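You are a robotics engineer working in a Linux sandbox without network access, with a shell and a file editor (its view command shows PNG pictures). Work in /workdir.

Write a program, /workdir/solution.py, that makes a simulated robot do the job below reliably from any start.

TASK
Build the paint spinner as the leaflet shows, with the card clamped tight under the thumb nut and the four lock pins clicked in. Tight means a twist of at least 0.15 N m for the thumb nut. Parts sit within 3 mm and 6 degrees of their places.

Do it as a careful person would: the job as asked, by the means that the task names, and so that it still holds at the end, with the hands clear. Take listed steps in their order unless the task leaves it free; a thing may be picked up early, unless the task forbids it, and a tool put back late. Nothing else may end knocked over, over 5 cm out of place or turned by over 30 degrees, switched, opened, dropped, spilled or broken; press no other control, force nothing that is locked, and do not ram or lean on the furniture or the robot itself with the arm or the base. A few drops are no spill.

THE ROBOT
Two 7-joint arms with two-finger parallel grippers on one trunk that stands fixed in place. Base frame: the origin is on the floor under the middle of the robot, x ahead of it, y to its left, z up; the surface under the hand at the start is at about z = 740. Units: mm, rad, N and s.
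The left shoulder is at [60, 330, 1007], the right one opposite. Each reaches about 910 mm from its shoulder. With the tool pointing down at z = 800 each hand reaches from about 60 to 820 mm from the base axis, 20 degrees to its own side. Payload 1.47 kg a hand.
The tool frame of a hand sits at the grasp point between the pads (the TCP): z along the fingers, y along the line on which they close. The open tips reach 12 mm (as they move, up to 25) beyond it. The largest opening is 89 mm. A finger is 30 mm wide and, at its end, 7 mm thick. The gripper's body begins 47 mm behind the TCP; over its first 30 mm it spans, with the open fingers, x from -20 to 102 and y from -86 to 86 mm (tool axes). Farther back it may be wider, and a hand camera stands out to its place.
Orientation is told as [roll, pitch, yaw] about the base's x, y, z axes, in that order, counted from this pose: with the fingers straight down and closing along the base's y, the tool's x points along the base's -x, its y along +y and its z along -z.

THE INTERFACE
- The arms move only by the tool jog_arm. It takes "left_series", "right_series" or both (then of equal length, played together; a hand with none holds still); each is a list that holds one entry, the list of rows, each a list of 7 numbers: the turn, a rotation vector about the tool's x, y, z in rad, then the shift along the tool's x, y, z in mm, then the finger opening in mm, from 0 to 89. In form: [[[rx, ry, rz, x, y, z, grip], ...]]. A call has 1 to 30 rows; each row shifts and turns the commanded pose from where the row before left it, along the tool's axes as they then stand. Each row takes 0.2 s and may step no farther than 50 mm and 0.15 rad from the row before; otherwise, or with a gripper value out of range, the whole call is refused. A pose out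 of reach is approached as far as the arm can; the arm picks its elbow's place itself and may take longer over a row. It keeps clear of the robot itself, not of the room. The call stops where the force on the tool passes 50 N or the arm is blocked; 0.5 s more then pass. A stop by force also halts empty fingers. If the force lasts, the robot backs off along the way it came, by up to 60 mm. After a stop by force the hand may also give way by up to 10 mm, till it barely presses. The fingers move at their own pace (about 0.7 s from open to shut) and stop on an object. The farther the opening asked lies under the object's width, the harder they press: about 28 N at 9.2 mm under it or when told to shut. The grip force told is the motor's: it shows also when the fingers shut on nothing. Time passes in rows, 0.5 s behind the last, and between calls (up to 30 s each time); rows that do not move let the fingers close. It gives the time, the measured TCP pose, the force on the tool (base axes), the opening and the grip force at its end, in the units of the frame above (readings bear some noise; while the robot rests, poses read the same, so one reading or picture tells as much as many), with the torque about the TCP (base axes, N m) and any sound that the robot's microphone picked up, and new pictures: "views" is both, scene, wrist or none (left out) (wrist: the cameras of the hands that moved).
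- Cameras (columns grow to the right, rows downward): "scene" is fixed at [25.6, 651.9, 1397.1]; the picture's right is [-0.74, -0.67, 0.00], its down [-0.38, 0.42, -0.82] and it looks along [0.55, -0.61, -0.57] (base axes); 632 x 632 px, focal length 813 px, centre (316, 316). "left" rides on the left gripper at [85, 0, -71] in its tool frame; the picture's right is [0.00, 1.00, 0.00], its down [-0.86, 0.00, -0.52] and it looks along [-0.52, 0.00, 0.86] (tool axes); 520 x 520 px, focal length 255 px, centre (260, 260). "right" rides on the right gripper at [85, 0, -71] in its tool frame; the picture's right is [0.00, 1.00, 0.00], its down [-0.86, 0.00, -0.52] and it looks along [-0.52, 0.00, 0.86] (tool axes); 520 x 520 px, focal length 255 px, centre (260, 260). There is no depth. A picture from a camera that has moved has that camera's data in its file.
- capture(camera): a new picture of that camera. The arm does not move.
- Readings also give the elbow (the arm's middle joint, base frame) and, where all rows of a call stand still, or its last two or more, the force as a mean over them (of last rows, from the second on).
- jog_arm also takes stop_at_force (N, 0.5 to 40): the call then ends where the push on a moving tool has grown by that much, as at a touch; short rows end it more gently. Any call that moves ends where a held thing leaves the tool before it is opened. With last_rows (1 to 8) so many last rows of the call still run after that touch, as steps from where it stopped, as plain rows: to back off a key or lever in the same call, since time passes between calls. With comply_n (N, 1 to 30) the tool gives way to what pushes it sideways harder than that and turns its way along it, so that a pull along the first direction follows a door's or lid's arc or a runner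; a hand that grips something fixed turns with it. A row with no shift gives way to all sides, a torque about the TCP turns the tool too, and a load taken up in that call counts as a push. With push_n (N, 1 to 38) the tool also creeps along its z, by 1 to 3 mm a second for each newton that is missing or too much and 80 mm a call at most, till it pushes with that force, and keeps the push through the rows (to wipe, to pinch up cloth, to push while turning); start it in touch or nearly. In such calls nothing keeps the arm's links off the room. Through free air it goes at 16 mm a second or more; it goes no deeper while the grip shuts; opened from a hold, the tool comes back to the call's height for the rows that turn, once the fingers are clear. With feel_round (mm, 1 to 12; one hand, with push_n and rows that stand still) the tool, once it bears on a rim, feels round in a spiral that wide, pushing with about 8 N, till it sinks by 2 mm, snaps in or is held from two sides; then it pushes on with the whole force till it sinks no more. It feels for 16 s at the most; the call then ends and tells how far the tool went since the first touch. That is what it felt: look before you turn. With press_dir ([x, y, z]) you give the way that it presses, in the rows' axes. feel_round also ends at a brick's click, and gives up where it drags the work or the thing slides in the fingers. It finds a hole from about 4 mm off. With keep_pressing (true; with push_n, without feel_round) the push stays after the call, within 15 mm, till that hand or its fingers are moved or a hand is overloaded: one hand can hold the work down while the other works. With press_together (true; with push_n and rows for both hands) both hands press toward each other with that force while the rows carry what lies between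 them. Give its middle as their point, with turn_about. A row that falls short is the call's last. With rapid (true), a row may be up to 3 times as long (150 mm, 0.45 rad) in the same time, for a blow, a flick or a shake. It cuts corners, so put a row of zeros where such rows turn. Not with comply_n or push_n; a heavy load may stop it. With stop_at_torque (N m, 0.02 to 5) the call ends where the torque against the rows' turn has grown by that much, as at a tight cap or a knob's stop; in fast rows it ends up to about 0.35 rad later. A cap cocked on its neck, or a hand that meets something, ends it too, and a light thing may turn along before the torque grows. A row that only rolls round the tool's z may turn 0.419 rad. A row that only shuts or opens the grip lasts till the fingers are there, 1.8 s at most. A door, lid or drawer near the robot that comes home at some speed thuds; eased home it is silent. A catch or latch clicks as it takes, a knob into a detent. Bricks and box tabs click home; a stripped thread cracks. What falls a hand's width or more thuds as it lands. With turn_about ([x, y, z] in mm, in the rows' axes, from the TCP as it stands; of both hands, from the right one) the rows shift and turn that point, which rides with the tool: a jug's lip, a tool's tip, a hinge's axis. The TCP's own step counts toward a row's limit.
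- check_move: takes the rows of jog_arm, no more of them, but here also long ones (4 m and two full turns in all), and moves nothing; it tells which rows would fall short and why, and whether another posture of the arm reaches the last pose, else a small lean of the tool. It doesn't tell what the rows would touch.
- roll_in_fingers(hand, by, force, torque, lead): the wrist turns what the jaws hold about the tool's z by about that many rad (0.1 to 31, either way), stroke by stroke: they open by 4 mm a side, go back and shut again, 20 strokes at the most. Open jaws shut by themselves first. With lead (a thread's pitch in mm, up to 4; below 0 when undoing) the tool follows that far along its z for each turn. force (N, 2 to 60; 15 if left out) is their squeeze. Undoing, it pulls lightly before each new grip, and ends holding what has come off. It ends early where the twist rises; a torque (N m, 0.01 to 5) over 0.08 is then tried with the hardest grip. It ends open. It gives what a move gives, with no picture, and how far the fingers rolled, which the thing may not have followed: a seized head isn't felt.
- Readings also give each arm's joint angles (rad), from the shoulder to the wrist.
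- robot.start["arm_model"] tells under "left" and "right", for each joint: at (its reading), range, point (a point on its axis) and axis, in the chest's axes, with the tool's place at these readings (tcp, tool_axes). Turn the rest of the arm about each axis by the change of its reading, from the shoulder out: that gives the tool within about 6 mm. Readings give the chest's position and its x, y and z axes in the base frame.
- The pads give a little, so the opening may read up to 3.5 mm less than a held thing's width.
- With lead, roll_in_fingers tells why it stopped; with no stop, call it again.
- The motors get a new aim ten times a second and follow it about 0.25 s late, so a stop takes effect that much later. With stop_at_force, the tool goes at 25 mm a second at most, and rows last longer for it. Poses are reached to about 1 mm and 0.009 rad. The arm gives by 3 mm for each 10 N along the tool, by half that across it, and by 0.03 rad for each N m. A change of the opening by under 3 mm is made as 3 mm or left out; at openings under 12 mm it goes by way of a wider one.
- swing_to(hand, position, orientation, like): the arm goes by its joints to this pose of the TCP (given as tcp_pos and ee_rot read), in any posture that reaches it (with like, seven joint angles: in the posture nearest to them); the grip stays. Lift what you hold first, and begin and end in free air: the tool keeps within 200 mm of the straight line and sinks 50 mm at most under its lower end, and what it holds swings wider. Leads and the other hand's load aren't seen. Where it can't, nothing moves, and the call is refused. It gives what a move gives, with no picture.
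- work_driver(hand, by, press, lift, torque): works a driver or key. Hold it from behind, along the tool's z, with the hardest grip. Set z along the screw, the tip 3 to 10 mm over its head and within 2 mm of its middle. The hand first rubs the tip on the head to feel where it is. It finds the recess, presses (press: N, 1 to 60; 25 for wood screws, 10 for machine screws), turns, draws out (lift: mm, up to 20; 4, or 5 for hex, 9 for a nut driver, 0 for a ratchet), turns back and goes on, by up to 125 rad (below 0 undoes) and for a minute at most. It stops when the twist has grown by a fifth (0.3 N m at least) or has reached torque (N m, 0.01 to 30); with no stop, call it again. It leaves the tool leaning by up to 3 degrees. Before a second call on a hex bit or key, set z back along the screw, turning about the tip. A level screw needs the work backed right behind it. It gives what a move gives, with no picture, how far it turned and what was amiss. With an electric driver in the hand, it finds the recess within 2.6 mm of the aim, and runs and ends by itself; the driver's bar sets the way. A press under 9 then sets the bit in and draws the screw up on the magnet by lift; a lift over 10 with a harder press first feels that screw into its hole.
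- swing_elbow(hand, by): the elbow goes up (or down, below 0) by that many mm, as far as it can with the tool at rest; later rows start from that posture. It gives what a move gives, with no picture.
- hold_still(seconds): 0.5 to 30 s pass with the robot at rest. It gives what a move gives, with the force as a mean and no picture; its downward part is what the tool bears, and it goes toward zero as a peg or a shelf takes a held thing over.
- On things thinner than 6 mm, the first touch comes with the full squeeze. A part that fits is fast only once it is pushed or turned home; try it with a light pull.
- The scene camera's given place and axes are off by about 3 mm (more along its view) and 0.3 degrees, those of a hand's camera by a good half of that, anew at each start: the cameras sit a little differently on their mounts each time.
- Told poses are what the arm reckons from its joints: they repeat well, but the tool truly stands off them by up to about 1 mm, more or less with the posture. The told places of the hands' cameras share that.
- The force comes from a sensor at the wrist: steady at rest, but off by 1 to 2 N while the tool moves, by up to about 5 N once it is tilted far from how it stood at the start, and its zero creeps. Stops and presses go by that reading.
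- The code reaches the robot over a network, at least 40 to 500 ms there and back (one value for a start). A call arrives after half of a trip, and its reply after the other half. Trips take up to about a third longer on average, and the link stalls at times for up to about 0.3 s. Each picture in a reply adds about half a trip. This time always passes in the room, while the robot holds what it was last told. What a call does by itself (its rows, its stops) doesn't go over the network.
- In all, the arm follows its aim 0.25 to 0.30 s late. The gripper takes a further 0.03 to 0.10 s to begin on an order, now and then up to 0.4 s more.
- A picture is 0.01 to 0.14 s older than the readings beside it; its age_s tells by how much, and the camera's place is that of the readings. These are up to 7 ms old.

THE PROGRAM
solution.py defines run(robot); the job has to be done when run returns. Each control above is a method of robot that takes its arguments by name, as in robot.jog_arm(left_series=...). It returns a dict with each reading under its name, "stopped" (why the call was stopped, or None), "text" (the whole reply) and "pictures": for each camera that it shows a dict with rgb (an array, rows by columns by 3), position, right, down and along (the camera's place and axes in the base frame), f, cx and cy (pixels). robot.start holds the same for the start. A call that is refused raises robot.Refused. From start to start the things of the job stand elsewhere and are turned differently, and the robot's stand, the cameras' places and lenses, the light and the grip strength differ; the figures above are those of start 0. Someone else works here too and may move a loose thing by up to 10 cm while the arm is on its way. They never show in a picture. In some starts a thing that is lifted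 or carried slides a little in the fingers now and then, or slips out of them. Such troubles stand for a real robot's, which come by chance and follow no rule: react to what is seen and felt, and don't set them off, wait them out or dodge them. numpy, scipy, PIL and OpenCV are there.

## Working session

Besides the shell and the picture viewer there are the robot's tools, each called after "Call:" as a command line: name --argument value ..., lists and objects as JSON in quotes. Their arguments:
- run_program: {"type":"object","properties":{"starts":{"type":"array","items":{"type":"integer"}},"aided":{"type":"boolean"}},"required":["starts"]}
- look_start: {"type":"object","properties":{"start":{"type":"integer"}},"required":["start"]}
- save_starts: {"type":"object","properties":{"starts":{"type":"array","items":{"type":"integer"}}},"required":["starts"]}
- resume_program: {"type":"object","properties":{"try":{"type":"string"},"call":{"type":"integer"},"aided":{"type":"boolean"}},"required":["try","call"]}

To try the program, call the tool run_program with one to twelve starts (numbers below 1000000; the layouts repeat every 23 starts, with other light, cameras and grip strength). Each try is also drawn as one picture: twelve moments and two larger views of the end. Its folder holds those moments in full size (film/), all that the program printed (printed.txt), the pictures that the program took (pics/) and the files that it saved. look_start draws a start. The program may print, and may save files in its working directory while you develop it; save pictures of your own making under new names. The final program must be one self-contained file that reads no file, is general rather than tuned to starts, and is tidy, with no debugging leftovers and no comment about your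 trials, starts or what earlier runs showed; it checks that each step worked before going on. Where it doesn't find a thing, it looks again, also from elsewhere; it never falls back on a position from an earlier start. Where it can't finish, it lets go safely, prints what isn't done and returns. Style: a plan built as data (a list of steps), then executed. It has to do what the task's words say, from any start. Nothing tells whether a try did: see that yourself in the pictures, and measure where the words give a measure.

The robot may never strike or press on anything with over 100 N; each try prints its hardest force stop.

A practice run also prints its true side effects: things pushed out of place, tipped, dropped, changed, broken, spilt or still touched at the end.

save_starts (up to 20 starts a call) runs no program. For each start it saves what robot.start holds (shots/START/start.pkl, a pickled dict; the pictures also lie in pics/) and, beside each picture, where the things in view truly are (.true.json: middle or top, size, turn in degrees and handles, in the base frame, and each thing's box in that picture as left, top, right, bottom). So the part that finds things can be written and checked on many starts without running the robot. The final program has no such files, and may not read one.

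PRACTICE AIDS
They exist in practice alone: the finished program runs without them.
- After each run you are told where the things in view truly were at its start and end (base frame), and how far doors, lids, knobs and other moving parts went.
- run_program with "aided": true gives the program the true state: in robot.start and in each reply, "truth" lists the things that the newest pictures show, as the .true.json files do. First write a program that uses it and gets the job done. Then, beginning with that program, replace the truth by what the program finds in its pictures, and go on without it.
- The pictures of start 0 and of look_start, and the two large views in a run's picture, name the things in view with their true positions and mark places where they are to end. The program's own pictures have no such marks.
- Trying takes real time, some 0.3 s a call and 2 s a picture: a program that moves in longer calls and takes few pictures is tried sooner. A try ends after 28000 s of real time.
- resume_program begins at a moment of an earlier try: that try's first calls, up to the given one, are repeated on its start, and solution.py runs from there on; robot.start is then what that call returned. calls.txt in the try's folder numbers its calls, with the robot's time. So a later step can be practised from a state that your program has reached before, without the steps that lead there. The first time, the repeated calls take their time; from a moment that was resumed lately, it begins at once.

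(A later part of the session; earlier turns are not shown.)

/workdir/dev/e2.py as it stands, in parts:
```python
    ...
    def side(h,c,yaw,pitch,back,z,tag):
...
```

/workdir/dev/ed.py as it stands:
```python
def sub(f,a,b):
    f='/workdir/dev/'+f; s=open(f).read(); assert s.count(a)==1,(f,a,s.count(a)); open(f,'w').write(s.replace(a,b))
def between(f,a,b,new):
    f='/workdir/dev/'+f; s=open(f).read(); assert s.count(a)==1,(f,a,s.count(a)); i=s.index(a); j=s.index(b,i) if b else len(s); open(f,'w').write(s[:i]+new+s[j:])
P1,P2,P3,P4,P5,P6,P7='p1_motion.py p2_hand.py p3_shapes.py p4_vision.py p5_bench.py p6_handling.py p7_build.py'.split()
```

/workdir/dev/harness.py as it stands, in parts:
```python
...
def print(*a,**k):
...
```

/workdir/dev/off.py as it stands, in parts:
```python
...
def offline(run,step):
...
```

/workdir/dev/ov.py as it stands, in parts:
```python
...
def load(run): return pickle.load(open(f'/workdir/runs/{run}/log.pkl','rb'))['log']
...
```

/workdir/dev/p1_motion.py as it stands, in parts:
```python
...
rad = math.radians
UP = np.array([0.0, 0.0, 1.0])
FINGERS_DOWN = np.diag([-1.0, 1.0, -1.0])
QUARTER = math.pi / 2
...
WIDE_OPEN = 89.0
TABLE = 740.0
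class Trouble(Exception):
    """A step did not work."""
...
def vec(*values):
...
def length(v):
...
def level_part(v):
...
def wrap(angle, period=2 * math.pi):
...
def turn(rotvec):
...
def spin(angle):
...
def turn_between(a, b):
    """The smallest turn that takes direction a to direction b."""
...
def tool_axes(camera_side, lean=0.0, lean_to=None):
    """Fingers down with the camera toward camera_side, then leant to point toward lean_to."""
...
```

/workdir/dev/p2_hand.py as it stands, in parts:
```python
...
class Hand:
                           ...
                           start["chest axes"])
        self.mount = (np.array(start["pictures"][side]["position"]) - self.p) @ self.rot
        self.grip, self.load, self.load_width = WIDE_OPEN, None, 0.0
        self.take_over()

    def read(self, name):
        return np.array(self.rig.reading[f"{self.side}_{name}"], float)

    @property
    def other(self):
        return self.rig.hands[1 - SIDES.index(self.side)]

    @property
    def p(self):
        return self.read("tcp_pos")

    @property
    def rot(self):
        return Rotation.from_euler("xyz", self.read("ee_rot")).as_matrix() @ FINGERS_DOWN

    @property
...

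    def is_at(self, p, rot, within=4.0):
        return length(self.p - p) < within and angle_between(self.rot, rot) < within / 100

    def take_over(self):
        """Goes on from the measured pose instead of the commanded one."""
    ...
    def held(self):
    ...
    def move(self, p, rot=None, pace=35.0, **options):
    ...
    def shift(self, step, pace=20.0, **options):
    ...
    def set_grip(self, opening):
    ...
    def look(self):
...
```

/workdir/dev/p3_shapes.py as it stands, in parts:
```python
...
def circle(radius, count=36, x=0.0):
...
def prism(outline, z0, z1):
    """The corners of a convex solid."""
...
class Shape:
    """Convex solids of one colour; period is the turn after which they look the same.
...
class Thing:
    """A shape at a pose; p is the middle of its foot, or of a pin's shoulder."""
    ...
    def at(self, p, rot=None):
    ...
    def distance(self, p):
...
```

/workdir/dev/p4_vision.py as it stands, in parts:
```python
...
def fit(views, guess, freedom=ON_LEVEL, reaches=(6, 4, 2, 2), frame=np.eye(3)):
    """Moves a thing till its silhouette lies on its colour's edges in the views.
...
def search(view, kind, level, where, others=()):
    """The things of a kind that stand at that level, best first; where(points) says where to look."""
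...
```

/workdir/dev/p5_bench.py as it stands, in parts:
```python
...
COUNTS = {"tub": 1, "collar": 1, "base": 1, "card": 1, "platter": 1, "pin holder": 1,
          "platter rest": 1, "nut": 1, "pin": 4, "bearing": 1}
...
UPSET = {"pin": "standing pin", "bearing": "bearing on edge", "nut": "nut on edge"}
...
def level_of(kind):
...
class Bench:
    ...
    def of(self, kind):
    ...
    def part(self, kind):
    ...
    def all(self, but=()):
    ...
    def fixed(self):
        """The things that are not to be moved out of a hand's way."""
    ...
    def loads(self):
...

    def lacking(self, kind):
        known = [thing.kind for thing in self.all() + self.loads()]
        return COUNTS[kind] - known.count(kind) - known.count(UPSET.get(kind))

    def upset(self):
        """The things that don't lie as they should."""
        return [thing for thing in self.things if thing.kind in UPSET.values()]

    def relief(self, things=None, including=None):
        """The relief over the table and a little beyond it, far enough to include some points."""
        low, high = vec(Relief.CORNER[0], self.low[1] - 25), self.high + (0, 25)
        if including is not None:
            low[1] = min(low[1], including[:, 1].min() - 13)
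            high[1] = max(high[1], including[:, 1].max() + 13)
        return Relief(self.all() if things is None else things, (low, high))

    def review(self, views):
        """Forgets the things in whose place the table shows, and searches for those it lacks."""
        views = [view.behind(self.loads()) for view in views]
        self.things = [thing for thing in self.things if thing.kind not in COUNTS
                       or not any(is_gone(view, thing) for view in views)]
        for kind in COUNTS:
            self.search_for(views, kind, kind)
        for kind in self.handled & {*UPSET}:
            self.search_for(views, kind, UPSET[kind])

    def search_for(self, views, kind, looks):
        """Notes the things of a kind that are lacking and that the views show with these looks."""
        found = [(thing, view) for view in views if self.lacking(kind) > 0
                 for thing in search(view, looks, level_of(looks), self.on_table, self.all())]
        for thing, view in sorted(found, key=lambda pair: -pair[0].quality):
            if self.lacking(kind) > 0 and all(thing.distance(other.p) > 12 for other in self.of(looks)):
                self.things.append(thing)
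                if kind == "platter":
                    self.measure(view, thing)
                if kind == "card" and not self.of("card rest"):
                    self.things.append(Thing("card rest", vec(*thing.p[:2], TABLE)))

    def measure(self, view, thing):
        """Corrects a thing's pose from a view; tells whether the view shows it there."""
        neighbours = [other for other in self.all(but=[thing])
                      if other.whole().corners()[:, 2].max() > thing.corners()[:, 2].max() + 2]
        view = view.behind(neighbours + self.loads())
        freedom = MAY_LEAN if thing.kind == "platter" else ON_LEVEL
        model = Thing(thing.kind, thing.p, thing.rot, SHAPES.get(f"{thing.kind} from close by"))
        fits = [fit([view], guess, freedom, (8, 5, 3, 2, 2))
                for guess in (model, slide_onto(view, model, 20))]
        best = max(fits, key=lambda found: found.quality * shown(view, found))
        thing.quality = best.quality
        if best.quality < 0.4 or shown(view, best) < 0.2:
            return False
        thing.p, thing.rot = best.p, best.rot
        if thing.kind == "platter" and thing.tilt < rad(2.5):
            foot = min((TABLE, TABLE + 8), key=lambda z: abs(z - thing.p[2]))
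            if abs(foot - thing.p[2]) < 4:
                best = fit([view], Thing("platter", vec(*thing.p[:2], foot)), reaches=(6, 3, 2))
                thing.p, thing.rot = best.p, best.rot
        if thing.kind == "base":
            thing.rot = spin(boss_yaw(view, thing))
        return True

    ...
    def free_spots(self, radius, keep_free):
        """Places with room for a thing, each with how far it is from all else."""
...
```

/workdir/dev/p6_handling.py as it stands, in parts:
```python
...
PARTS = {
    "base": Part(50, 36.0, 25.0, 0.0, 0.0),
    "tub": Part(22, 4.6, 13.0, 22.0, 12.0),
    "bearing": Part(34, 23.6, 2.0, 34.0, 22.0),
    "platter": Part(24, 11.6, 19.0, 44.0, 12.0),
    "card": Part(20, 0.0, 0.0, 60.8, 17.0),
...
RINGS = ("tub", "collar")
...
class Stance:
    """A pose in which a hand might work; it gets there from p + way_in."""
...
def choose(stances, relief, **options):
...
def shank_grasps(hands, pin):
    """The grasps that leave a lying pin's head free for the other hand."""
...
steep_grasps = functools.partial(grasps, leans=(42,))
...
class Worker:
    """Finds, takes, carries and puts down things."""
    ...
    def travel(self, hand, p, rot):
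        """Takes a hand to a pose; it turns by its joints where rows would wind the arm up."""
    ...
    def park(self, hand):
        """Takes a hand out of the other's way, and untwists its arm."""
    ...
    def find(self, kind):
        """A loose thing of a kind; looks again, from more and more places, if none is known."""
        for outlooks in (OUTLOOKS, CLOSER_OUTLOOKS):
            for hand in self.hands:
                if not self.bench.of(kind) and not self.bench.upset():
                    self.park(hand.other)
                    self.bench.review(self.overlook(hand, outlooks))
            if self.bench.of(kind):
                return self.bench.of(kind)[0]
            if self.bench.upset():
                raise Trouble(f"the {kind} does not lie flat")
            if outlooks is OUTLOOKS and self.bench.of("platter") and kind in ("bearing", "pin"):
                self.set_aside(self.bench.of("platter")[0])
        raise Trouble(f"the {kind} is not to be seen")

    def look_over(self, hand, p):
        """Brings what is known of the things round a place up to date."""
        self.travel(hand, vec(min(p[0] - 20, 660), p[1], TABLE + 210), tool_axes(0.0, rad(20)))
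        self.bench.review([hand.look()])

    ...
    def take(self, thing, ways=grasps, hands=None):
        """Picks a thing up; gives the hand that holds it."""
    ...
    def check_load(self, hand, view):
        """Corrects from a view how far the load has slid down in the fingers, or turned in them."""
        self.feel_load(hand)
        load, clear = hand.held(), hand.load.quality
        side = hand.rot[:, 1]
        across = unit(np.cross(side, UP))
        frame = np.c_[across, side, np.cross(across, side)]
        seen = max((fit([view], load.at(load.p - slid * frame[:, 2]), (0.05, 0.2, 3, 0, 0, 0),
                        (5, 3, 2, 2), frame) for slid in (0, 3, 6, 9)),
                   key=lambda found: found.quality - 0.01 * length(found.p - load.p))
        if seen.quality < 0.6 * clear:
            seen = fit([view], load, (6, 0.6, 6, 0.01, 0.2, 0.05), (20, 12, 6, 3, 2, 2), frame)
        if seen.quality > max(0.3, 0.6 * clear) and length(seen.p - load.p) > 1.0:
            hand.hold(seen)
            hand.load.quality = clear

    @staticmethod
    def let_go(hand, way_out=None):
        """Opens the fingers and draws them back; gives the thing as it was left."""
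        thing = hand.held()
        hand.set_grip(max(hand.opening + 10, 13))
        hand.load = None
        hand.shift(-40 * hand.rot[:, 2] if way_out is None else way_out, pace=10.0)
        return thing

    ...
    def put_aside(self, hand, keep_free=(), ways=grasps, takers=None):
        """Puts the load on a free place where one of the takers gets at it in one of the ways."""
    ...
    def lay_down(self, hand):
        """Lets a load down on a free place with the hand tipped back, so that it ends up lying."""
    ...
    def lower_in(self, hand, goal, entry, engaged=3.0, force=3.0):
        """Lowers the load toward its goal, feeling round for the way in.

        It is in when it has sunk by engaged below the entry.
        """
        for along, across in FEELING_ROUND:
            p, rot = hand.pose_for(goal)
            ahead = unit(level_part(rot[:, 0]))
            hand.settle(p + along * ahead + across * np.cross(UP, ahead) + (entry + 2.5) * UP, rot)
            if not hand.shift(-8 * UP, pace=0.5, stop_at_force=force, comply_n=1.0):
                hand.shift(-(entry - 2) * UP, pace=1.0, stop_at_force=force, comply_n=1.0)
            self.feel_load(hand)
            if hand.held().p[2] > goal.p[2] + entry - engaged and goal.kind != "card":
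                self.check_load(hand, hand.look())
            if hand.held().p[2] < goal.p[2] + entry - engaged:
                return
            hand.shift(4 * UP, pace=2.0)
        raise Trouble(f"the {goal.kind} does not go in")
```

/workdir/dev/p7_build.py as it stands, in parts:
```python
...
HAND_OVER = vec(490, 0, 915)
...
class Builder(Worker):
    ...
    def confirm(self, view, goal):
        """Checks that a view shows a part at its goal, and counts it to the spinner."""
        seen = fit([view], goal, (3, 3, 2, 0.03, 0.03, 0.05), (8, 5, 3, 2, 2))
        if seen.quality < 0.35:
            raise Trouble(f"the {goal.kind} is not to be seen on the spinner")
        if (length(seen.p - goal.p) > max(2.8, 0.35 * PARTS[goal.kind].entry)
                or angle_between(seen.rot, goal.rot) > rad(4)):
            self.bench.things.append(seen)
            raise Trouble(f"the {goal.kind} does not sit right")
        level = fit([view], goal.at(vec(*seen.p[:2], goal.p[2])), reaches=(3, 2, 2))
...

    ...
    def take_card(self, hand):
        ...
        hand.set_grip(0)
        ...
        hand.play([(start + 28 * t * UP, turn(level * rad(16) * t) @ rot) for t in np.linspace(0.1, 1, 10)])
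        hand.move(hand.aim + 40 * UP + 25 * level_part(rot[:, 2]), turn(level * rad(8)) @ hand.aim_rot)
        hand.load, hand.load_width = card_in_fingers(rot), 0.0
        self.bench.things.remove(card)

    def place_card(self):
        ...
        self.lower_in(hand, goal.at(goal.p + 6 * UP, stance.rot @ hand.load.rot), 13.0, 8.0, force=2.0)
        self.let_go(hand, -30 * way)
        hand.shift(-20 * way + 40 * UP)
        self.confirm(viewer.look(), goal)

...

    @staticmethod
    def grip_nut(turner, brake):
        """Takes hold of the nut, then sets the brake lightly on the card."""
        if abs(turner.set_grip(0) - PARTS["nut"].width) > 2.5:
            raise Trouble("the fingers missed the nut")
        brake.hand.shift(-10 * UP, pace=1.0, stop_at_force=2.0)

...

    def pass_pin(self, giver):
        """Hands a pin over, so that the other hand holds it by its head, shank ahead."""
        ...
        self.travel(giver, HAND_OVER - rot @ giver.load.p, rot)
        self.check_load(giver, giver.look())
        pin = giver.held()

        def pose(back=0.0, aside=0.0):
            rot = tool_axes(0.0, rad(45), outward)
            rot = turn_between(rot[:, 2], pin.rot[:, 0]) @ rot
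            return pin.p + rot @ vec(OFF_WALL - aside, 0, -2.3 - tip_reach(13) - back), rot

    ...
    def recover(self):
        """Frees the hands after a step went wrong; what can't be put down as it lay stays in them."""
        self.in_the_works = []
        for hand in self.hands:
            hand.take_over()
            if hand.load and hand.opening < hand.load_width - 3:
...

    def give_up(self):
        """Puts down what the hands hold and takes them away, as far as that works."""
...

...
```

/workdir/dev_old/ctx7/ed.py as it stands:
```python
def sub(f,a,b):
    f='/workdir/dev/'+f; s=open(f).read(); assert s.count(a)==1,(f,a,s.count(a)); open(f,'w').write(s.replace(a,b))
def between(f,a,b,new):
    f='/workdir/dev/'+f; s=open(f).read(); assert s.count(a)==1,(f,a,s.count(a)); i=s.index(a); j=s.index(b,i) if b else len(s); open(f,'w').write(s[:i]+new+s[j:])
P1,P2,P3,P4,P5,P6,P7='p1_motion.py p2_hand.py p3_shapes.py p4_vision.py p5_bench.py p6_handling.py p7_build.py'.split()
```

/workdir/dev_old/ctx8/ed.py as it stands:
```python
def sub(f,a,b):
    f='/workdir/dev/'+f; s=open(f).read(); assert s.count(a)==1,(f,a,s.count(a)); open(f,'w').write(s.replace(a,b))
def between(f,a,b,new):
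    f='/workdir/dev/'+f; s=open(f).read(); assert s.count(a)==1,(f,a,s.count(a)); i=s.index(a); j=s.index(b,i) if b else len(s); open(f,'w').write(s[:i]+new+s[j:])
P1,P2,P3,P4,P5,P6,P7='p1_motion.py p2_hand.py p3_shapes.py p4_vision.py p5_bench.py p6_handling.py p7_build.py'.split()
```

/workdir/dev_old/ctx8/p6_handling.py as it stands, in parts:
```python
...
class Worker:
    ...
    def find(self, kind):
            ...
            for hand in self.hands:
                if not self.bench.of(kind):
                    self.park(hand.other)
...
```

```bash
cd /workdir/dev; cat > _e.py <<'EOF'
from ed import *
# --- bench: flat things take priority over upset ones
between(P5,"    def lacking(self, kind):","    def upset(self):",'''    def lacking(self, kind):
        """How many things of a kind are not known to lie flat, be held or be built in."""
        return COUNTS[kind] - [thing.kind for thing in self.all() + self.loads()].count(kind)

''')
between(P5,"        for kind in COUNTS:\n            self.search_for(views, kind, kind)","    def measure(self, view, thing):",'''        for kind in COUNTS:
            self.search_for(views, kind, self.lacking(kind))
        for kind in self.handled & {*UPSET}:
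            for thing in self.of(UPSET[kind])[self.lacking(kind):]:
                self.things.remove(thing)
            self.search_for(views, UPSET[kind], self.lacking(kind) - len(self.of(UPSET[kind])), 0.5)

    def search_for(self, views, kind, count, quality=0.0):
        """Notes up to that many more things of a kind that the views show well enough."""
        found = [(thing, view) for view in views if count > 0
                 for thing in search(view, kind, level_of(kind), self.on_table, self.all())
                 if thing.quality > quality]
        for thing, view in sorted(found, key=lambda pair: -pair[0].quality):
            if count > 0 and all(thing.distance(other.p) > 12 for other in self.of(kind)):
                self.things.append(thing)
                count -= 1
                if kind == "platter":
                    self.measure(view, thing)
                if kind == "card" and not self.of("card rest"):
                    self.things.append(Thing("card rest", vec(*thing.p[:2], TABLE)))

''')
between(P5,"    def upset(self):","    def relief(","")
# --- handling
sub(P6,"if not self.bench.of(kind) and not self.bench.upset():","if not self.bench.of(kind):")
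sub(P6,"""            if self.bench.upset():
                raise""","""            if self.upset():
                raise""")
sub(P6,"""    def look_over(self, hand, p):""",'''    def upset(self):
        """The things that don't lie as they should, as far as a hand can get at them."""
        return [thing for thing in self.bench.things if thing.kind in UPSET.values()
                and choose(steep_grasps(self.hands, thing), self.bench.relief(self.bench.fixed()))]

    def look_over(self, hand, p):''')
between(P6,"    @staticmethod\n    def feel_load(hand):","    @staticmethod\n    def note_load",'''    @staticmethod
    def feel_load(hand):
        if hand.has_lost_load:
            raise Trouble(f"the {hand.load.kind} slipped out of the fingers")

''')
sub(P2,"""    def is_at(self, p, rot, within=4.0):""","""    @property
    def has_lost_load(self):
        return self.load is not None and self.opening < self.load_width - 3.0

    def is_at(self, p, rot, within=4.0):""")
sub(P6,"""        if seen.quality > max(0.3, 0.6 * clear) and length""","""        if load.kind in RINGS:
            askew = fit([view], seen, (3, 1, 2, 0.01, 0.03, 0.05), (8, 5, 3, 2, 2), frame)
            seen = askew if askew.quality > seen.quality + 0.05 else seen
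        if seen.quality > max(0.3, 0.6 * clear) and length""")
sub(P6,"def let_go(hand, way_out=None):","def let_go(hand, way_out=None, pace=10.0):")
sub(P6,"if way_out is None else way_out, pace=10.0)","if way_out is None else way_out, pace=pace)")
# --- build
between(P7,"        if (length(seen.p - goal.p) > max(2.8","            self.bench.things.append(seen)",'''        sideways, upward = seen.distance(goal.p), abs(seen.p[2] - goal.p[2])
        if (sideways > 3 or upward > max(4, 0.35 * PARTS[goal.kind].entry) or seen.tilt > rad(4)
                or goal.kind == "collar" and abs(wrap(seen.yaw - goal.yaw)) > rad(1.8)):
''')
sub(P7,"""        hand.move(hand.aim + 40 * UP + 25 * level_part(rot[:, 2]), turn(level * rad(8)) @ hand.aim_rot)
""","""        hand.shift(50 * UP)
        hand.move(hand.aim + 12 * UP + 25 * level_part(rot[:, 2]), turn(level * rad(8)) @ hand.aim_rot)
""")
sub(P7,"""        self.let_go(hand, -30 * way)
""","""        hand.shift(4 * UP, pace=2.0)
        self.let_go(hand, -30 * way, pace=2.5)
""")
between(P7,"        self.in_the_works = []\n        for hand in self.hands:\n            hand.take_over()","    def give_up(self):",'''        self.in_the_works, fallen = [], []
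        for hand in self.hands:
            hand.take_over()
            if hand.has_lost_load:
                fallen.append((hand, hand.held().p))
                hand.load = None
            if not hand.load and hand.opening > hand.grip + 2:
                hand.set_grip(min(hand.opening + 10, WIDE_OPEN))
        for hand, p in fallen:
            self.park(hand.other)
            self.look_over(hand, p)
        for hand in self.hands:
            if hand.load and hand.load.rot[2, 2] < -0.5:
                self.park(hand.other)
                self.put_aside(hand)
            if hand.twisted and not hand.load and self.site is not None:
                self.park(hand)
        if not self.bench.loads():
            for thing in self.upset():
                self.lay_down(self.take(thing, steep_grasps))

''')
between(P7,"    def pass_pin(self, giver):","        self.check_load(giver, giver.look())",'''    def meeting_place(self, axes):
        """Where hands with these tool axes can meet: over a free patch of the table if there is one."""
        pin, relief = self.bench.loads()[0], self.bench.relief()
        places = [(max(0.0, 90 - room) + 0.1 * pin.distance(p), p)
                  for xy, room in self.bench.free_spots(0.0, self.keep_free)
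                  if abs((p := vec(*xy, HAND_OVER[2] - 50))[1]) < 250 and 440 < p[0] < 640]
        for _, p in sorted(places, key=lambda place: place[0]):
            if all(choose([Stance(hand, p - 20 * rot[:, 2], rot, 26, way_in=vec(-70, 0, 0) - 35 * rot[:, 2])],
                          relief, stretch=0.92) for hand, rot in axes.items()):
                return p
        return HAND_OVER

    def pass_pin(self, giver):
        """Hands a pin over, so that the other hand holds it by its head, shank ahead."""
        taker, outward = giver.other, giver.outward * QUARTER
        axes = {giver: tool_axes(np.sign(giver.load.rot[0, 0]) * outward, rad(45), -outward),
                taker: tool_axes(0.0, rad(45), outward)}
        self.travel(giver, self.meeting_place(axes) - axes[giver] @ giver.load.p, axes[giver])
''')
sub(P7,"""            rot = tool_axes(0.0, rad(45), outward)
            rot = turn_between(rot[:, 2], pin.rot[:, 0]) @ rot
""","""            rot = turn_between(axes[taker][:, 2], pin.rot[:, 0]) @ axes[taker]
""")
EOF
python3 _e.py; grep -n "upset()\|lacking" p*.py; cat > x10.py <<'EOF'
from off import *
import glob,time
for f in sorted(glob.glob('/workdir/runs/043_*/log.pkl')):
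    run=f.split('/')[-2]
    try: b=offline(run,10)
    except KeyError: continue
    b.keep_free=[Thing("site",b.site,shape=Shape("dark",[prism(circle(135),0,90)]))]
    out=[]
    for pin in b.bench.of('pin'):
      for giver in b.hands:
        st=choose(shank_grasps([giver],pin),b.bench.relief(b.bench.fixed()))
        if not st: continue
        giver.load=pin.at((pin.p-st.p)@st.rot,st.rot.T@pin.rot)
        b.rig.reading[giver.side+'_tcp_pos']=st.p; b.rig.reading[giver.side+'_ee_rot']=Rotation.from_matrix(st.rot@FINGERS_DOWN).as_euler('xyz')
        taker,outward=giver.other,giver.outward*QUARTER
        axes={giver:tool_axes(np.sign(giver.load.rot[0,0])*outward,rad(45),-outward),taker:tool_axes(0.0,rad(45),outward)}
        t=time.time(); p=b.meeting_place(axes); giver.load=None
        out.append('%s(%d,%d)>(%d,%d,%d) %.1fs'%(giver.side[0],*pin.p[:2],*p,time.time()-t))
    print(run,b.site[:2],b.bench.low[0],*out)
EOF
python3 x10.py
```

```text
p5_bench.py:78:    def lacking(self, kind):
p5_bench.py:96:            self.search_for(views, kind, self.lacking(kind))
p5_bench.py:98:            for thing in self.of(UPSET[kind])[self.lacking(kind):]:
p5_bench.py:100:            self.search_for(views, UPSET[kind], self.lacking(kind) - len(self.of(UPSET[kind])), 0.5)
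p6_handling.py:214:            if self.upset():
p7_build.py:517:            for thing in self.upset():
043_start23 [595.  80.] 380.0 r(610,-309)>(628,-136,865) 0.1s l(498,202)>(452,248,865) 0.1s r(498,202)>(452,248,865) 0.1s
043_start25 [590.   0.] 380.0 r(616,-212)>(596,232,865) 0.1s r(590,-152)>(596,232,865) 0.1s l(418,-98)>(580,232,865) 0.1s r(418,-98)>(580,232,865) 0.1s l(456,295)>(548,248,865) 0.1s
043_start26 [560.  50.] 330.0 l(707,107)>(628,-168,865) 0.1s l(391,86)>(596,-184,865) 0.1s r(391,86)>(596,-184,865) 0.1s l(368,-270)>(548,-248,865) 0.1s r(381,213)>(548,248,865) 0.1s
043_start29 [590. -30.] 380.0 l(439,-53)>(484,248,865) 0.1s r(439,-53)>(484,248,865) 0.1s l(611,86)>(612,200,865) 0.1s r(611,86)>(612,200,865) 0.1s l(413,-267)>(452,-168,865) 0.1s r(413,-267)>(452,-168,865) 0.1s r(548,-391)>(596,-248,865) 0.1s
043_start32 [555. -10.] 335.0 l(650,74)>(612,216,865) 0.1s l(498,177)>(596,216,865) 0.1s r(498,177)>(596,216,865) 0.1s l(364,206)>(580,248,865) 0.1s r(364,206)>(580,248,865) 0.1s
043_start33 [590.   0.] 380.0 l(673,107)>(612,216,865) 0.1s r(718,-95)>(468,-168,865) 0.1s l(447,27)>(596,248,865) 0.1s r(447,27)>(596,248,865) 0.1s l(708,472)>(596,248,865) 0.1s
043_start35 [580. -20.] 330.0 l(510,214)>(612,216,865) 0.1s r(510,214)>(612,216,865) 0.1s l(517,79)>(628,200,865) 0.1s r(517,79)>(628,200,865) 0.1s
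043_start36 [640.   0.] 430.0 r(562,-303)>(500,-248,865) 0.1s l(489,29)>(484,88,865) 0.1s r(489,29)>(484,88,865) 0.1s l(468,-12)>(484,-88,865) 0.1s r(468,-12)>(484,-88,865) 0.1s l(465,-137)>(500,-248,865) 0.1s r(465,-137)>(500,-248,865) 0.1s
```

```bash
cd /workdir/dev; cat > _e.py <<'EOF'
from ed import *
between(P7,"    def meeting_place(self, axes):","    def pass_pin(self, giver):",'''    def meeting_place(self, axes):
        """Where hands with these tool axes can meet: over a free patch of the table if there is one."""
        pin, collar, relief = self.bench.loads()[0], self.bench.part("collar"), self.bench.relief()

        def cost(p, room):
            crosses = min(map(collar.distance, np.linspace(pin.p, p, 10))) < 85
            return max(0.0, 70 - room) + 0.15 * pin.distance(p) + 60 * crosses

        places = [(vec(x, y, HAND_OVER[2] - 50), room)
                  for (x, y), room in self.bench.free_spots(0.0, self.keep_free)
                  if abs(y) < 250 and 440 < x < 640]
        for p, _ in sorted(places, key=lambda place: cost(*place)):
            stances = [Stance(hand, p - 20 * rot[:, 2], rot, 26, way_in=vec(-70, 0, 0) - 35 * rot[:, 2])
                       for hand, rot in axes.items()]
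            if all(choose([stance], relief, stretch=0.92) for stance in stances):
                return p
        return HAND_OVER

''')
EOF
python3 _e.py; python3 x10.py; cat > e15.py <<'EOF'

# experiment: collar put on 3 degrees off at first
_lower=Worker.lower_in; _once=[0]
def _lower2(s,hand,goal,*a,**k):
    if goal.kind=='collar' and not _once[0]:
        _once[0]=1; goal=goal.at(goal.p,spin(rad(3))@goal.rot)
    return _lower(s,hand,goal,*a,**k)
Worker.lower_in=_lower2
EOF
python3 mk.py --resume 043_start26 9 --last 9 --exp e15.py
```

```text
043_start23 [595.  80.] 380.0 r(610,-309)>(628,-152,865) 0.1s l(498,202)>(452,248,865) 0.1s r(498,202)>(452,248,865) 0.1s
043_start25 [590.   0.] 380.0 r(616,-212)>(564,-200,865) 0.1s r(590,-152)>(564,-200,865) 0.1s l(418,-98)>(452,-152,865) 0.1s r(418,-98)>(452,-152,865) 0.1s l(456,295)>(516,232,865) 0.1s
043_start26 [560.  50.] 330.0 l(707,107)>(596,248,865) 0.1s l(391,86)>(548,248,865) 0.1s r(391,86)>(548,248,865) 0.1s l(368,-270)>(452,-248,865) 0.1s r(381,213)>(548,248,865) 0.1s
043_start29 [590. -30.] 380.0 l(439,-53)>(452,-168,865) 0.1s r(439,-53)>(452,-168,865) 0.1s l(611,86)>(612,184,865) 0.1s r(611,86)>(612,184,865) 0.1s l(413,-267)>(452,-168,865) 0.1s r(413,-267)>(452,-168,865) 0.1s r(548,-391)>(596,-248,865) 0.1s
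043_start32 [555. -10.] 335.0 l(650,74)>(628,184,865) 0.1s l(498,177)>(468,248,865) 0.1s r(498,177)>(468,248,865) 0.1s l(364,206)>(452,248,865) 0.1s r(364,206)>(452,248,865) 0.1s
043_start33 [590.   0.] 380.0 l(673,107)>(628,200,865) 0.1s r(718,-95)>(468,-168,865) 0.1s l(447,27)>(468,-168,865) 0.1s r(447,27)>(468,-168,865) 0.1s l(708,472)>(596,248,865) 0.1s
043_start35 [580. -20.] 330.0 l(510,214)>(596,216,865) 0.1s r(510,214)>(596,216,865) 0.1s l(517,79)>(596,184,865) 0.1s r(517,79)>(596,184,865) 0.1s
043_start36 [640.   0.] 430.0 r(562,-303)>(500,-248,865) 0.1s l(489,29)>(484,88,865) 0.1s r(489,29)>(484,88,865) 0.1s l(468,-12)>(484,-88,865) 0.1s r(468,-12)>(484,-88,865) 0.1s l(465,-137)>(500,-248,865) 0.1s r(465,-137)>(500,-248,865) 0.1s
resume 043_start26 call 322
2261 lines
```

Call:
resume_program --try "043_start26" --call 322 --aided true

```text
start 26: the program ran to its end; ended at 601 s after 54 calls; force stops 0; side effects: none; picture: runs/046_start26/film.png
truly, at the start (base frame, mm): spinner base middle [607.0, 115.0, 768.0], turned -11.0 degrees; drip tub middle [703.0, 304.0, 755.0], turned 2.0 degrees; thrust bearing middle [575.0, 447.0, 745.0], turned 50.0 degrees; spinner platter middle [499.0, 383.0, 757.0], turned 90.0 degrees; spin card middle [475.0, -138.0, 759.0], turned -118.0 degrees; splash collar middle [658.0, -142.0, 759.0], turned -32.0 degrees; thumb nut middle [526.0, -66.0, 747.0], turned -161.0 degrees; lock pin middle [383.0, 213.0, 747.0], turned 134.0 degrees; lock pin middle [368.0, -270.0, 747.0], turned 7.0 degrees; lock pin middle [708.0, 107.0, 747.0], turned -7.0 degrees; lock pin middle [393.0, 87.0, 747.0], turned -147.0 degrees; card rest middle [475.0, -138.0, 749.0], turned -118.0 degrees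; pin holder middle [455.0, 50.0, 748.0], turned -90.0 degrees; platter rest middle [455.0, 225.0, 749.0], turned -90.0 degrees
truly, at the end (base frame, mm): spinner base middle [561.0, 51.0, 768.0], turned 0.0 degrees; drip tub middle [561.0, 50.0, 777.0], turned 0.0 degrees; thrust bearing middle [561.0, 50.0, 779.0], turned 0.0 degrees; spinner platter middle [561.0, 51.0, 801.0], turned 49.0 degrees; spin card middle [561.0, 50.0, 802.0], turned -138.0 degrees; splash collar middle [561.0, 50.0, 806.0], turned 0.0 degrees; thumb nut middle [561.0, 51.0, 810.0], turned 124.0 degrees; lock pin middle [383.0, 213.0, 747.0], turned 134.0 degrees; lock pin middle [368.0, -270.0, 747.0], turned 7.0 degrees; lock pin middle [708.0, 107.0, 747.0], turned -7.0 degrees; lock pin middle [393.0, 87.0, 747.0], turned -147.0 degrees; pin holder middle [455.0, 50.0, 748.0], turned -90.0 degrees; card rest middle [475.0, -140.0, 749.0], turned -116.0 degrees; platter rest middle [455.0, 225.0, 749.0], turned -90.0 degrees; spinner leaflet middle [895.0, -32.0, 873.0], turned -85.0 degrees
[353] splash collar on the tub: the collar does not sit right
[376] The paint spinner is built.
calls 376 time 600.7
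```

```bash
cd /workdir; python3 dev/mk.py
```

```text
2253 lines
```

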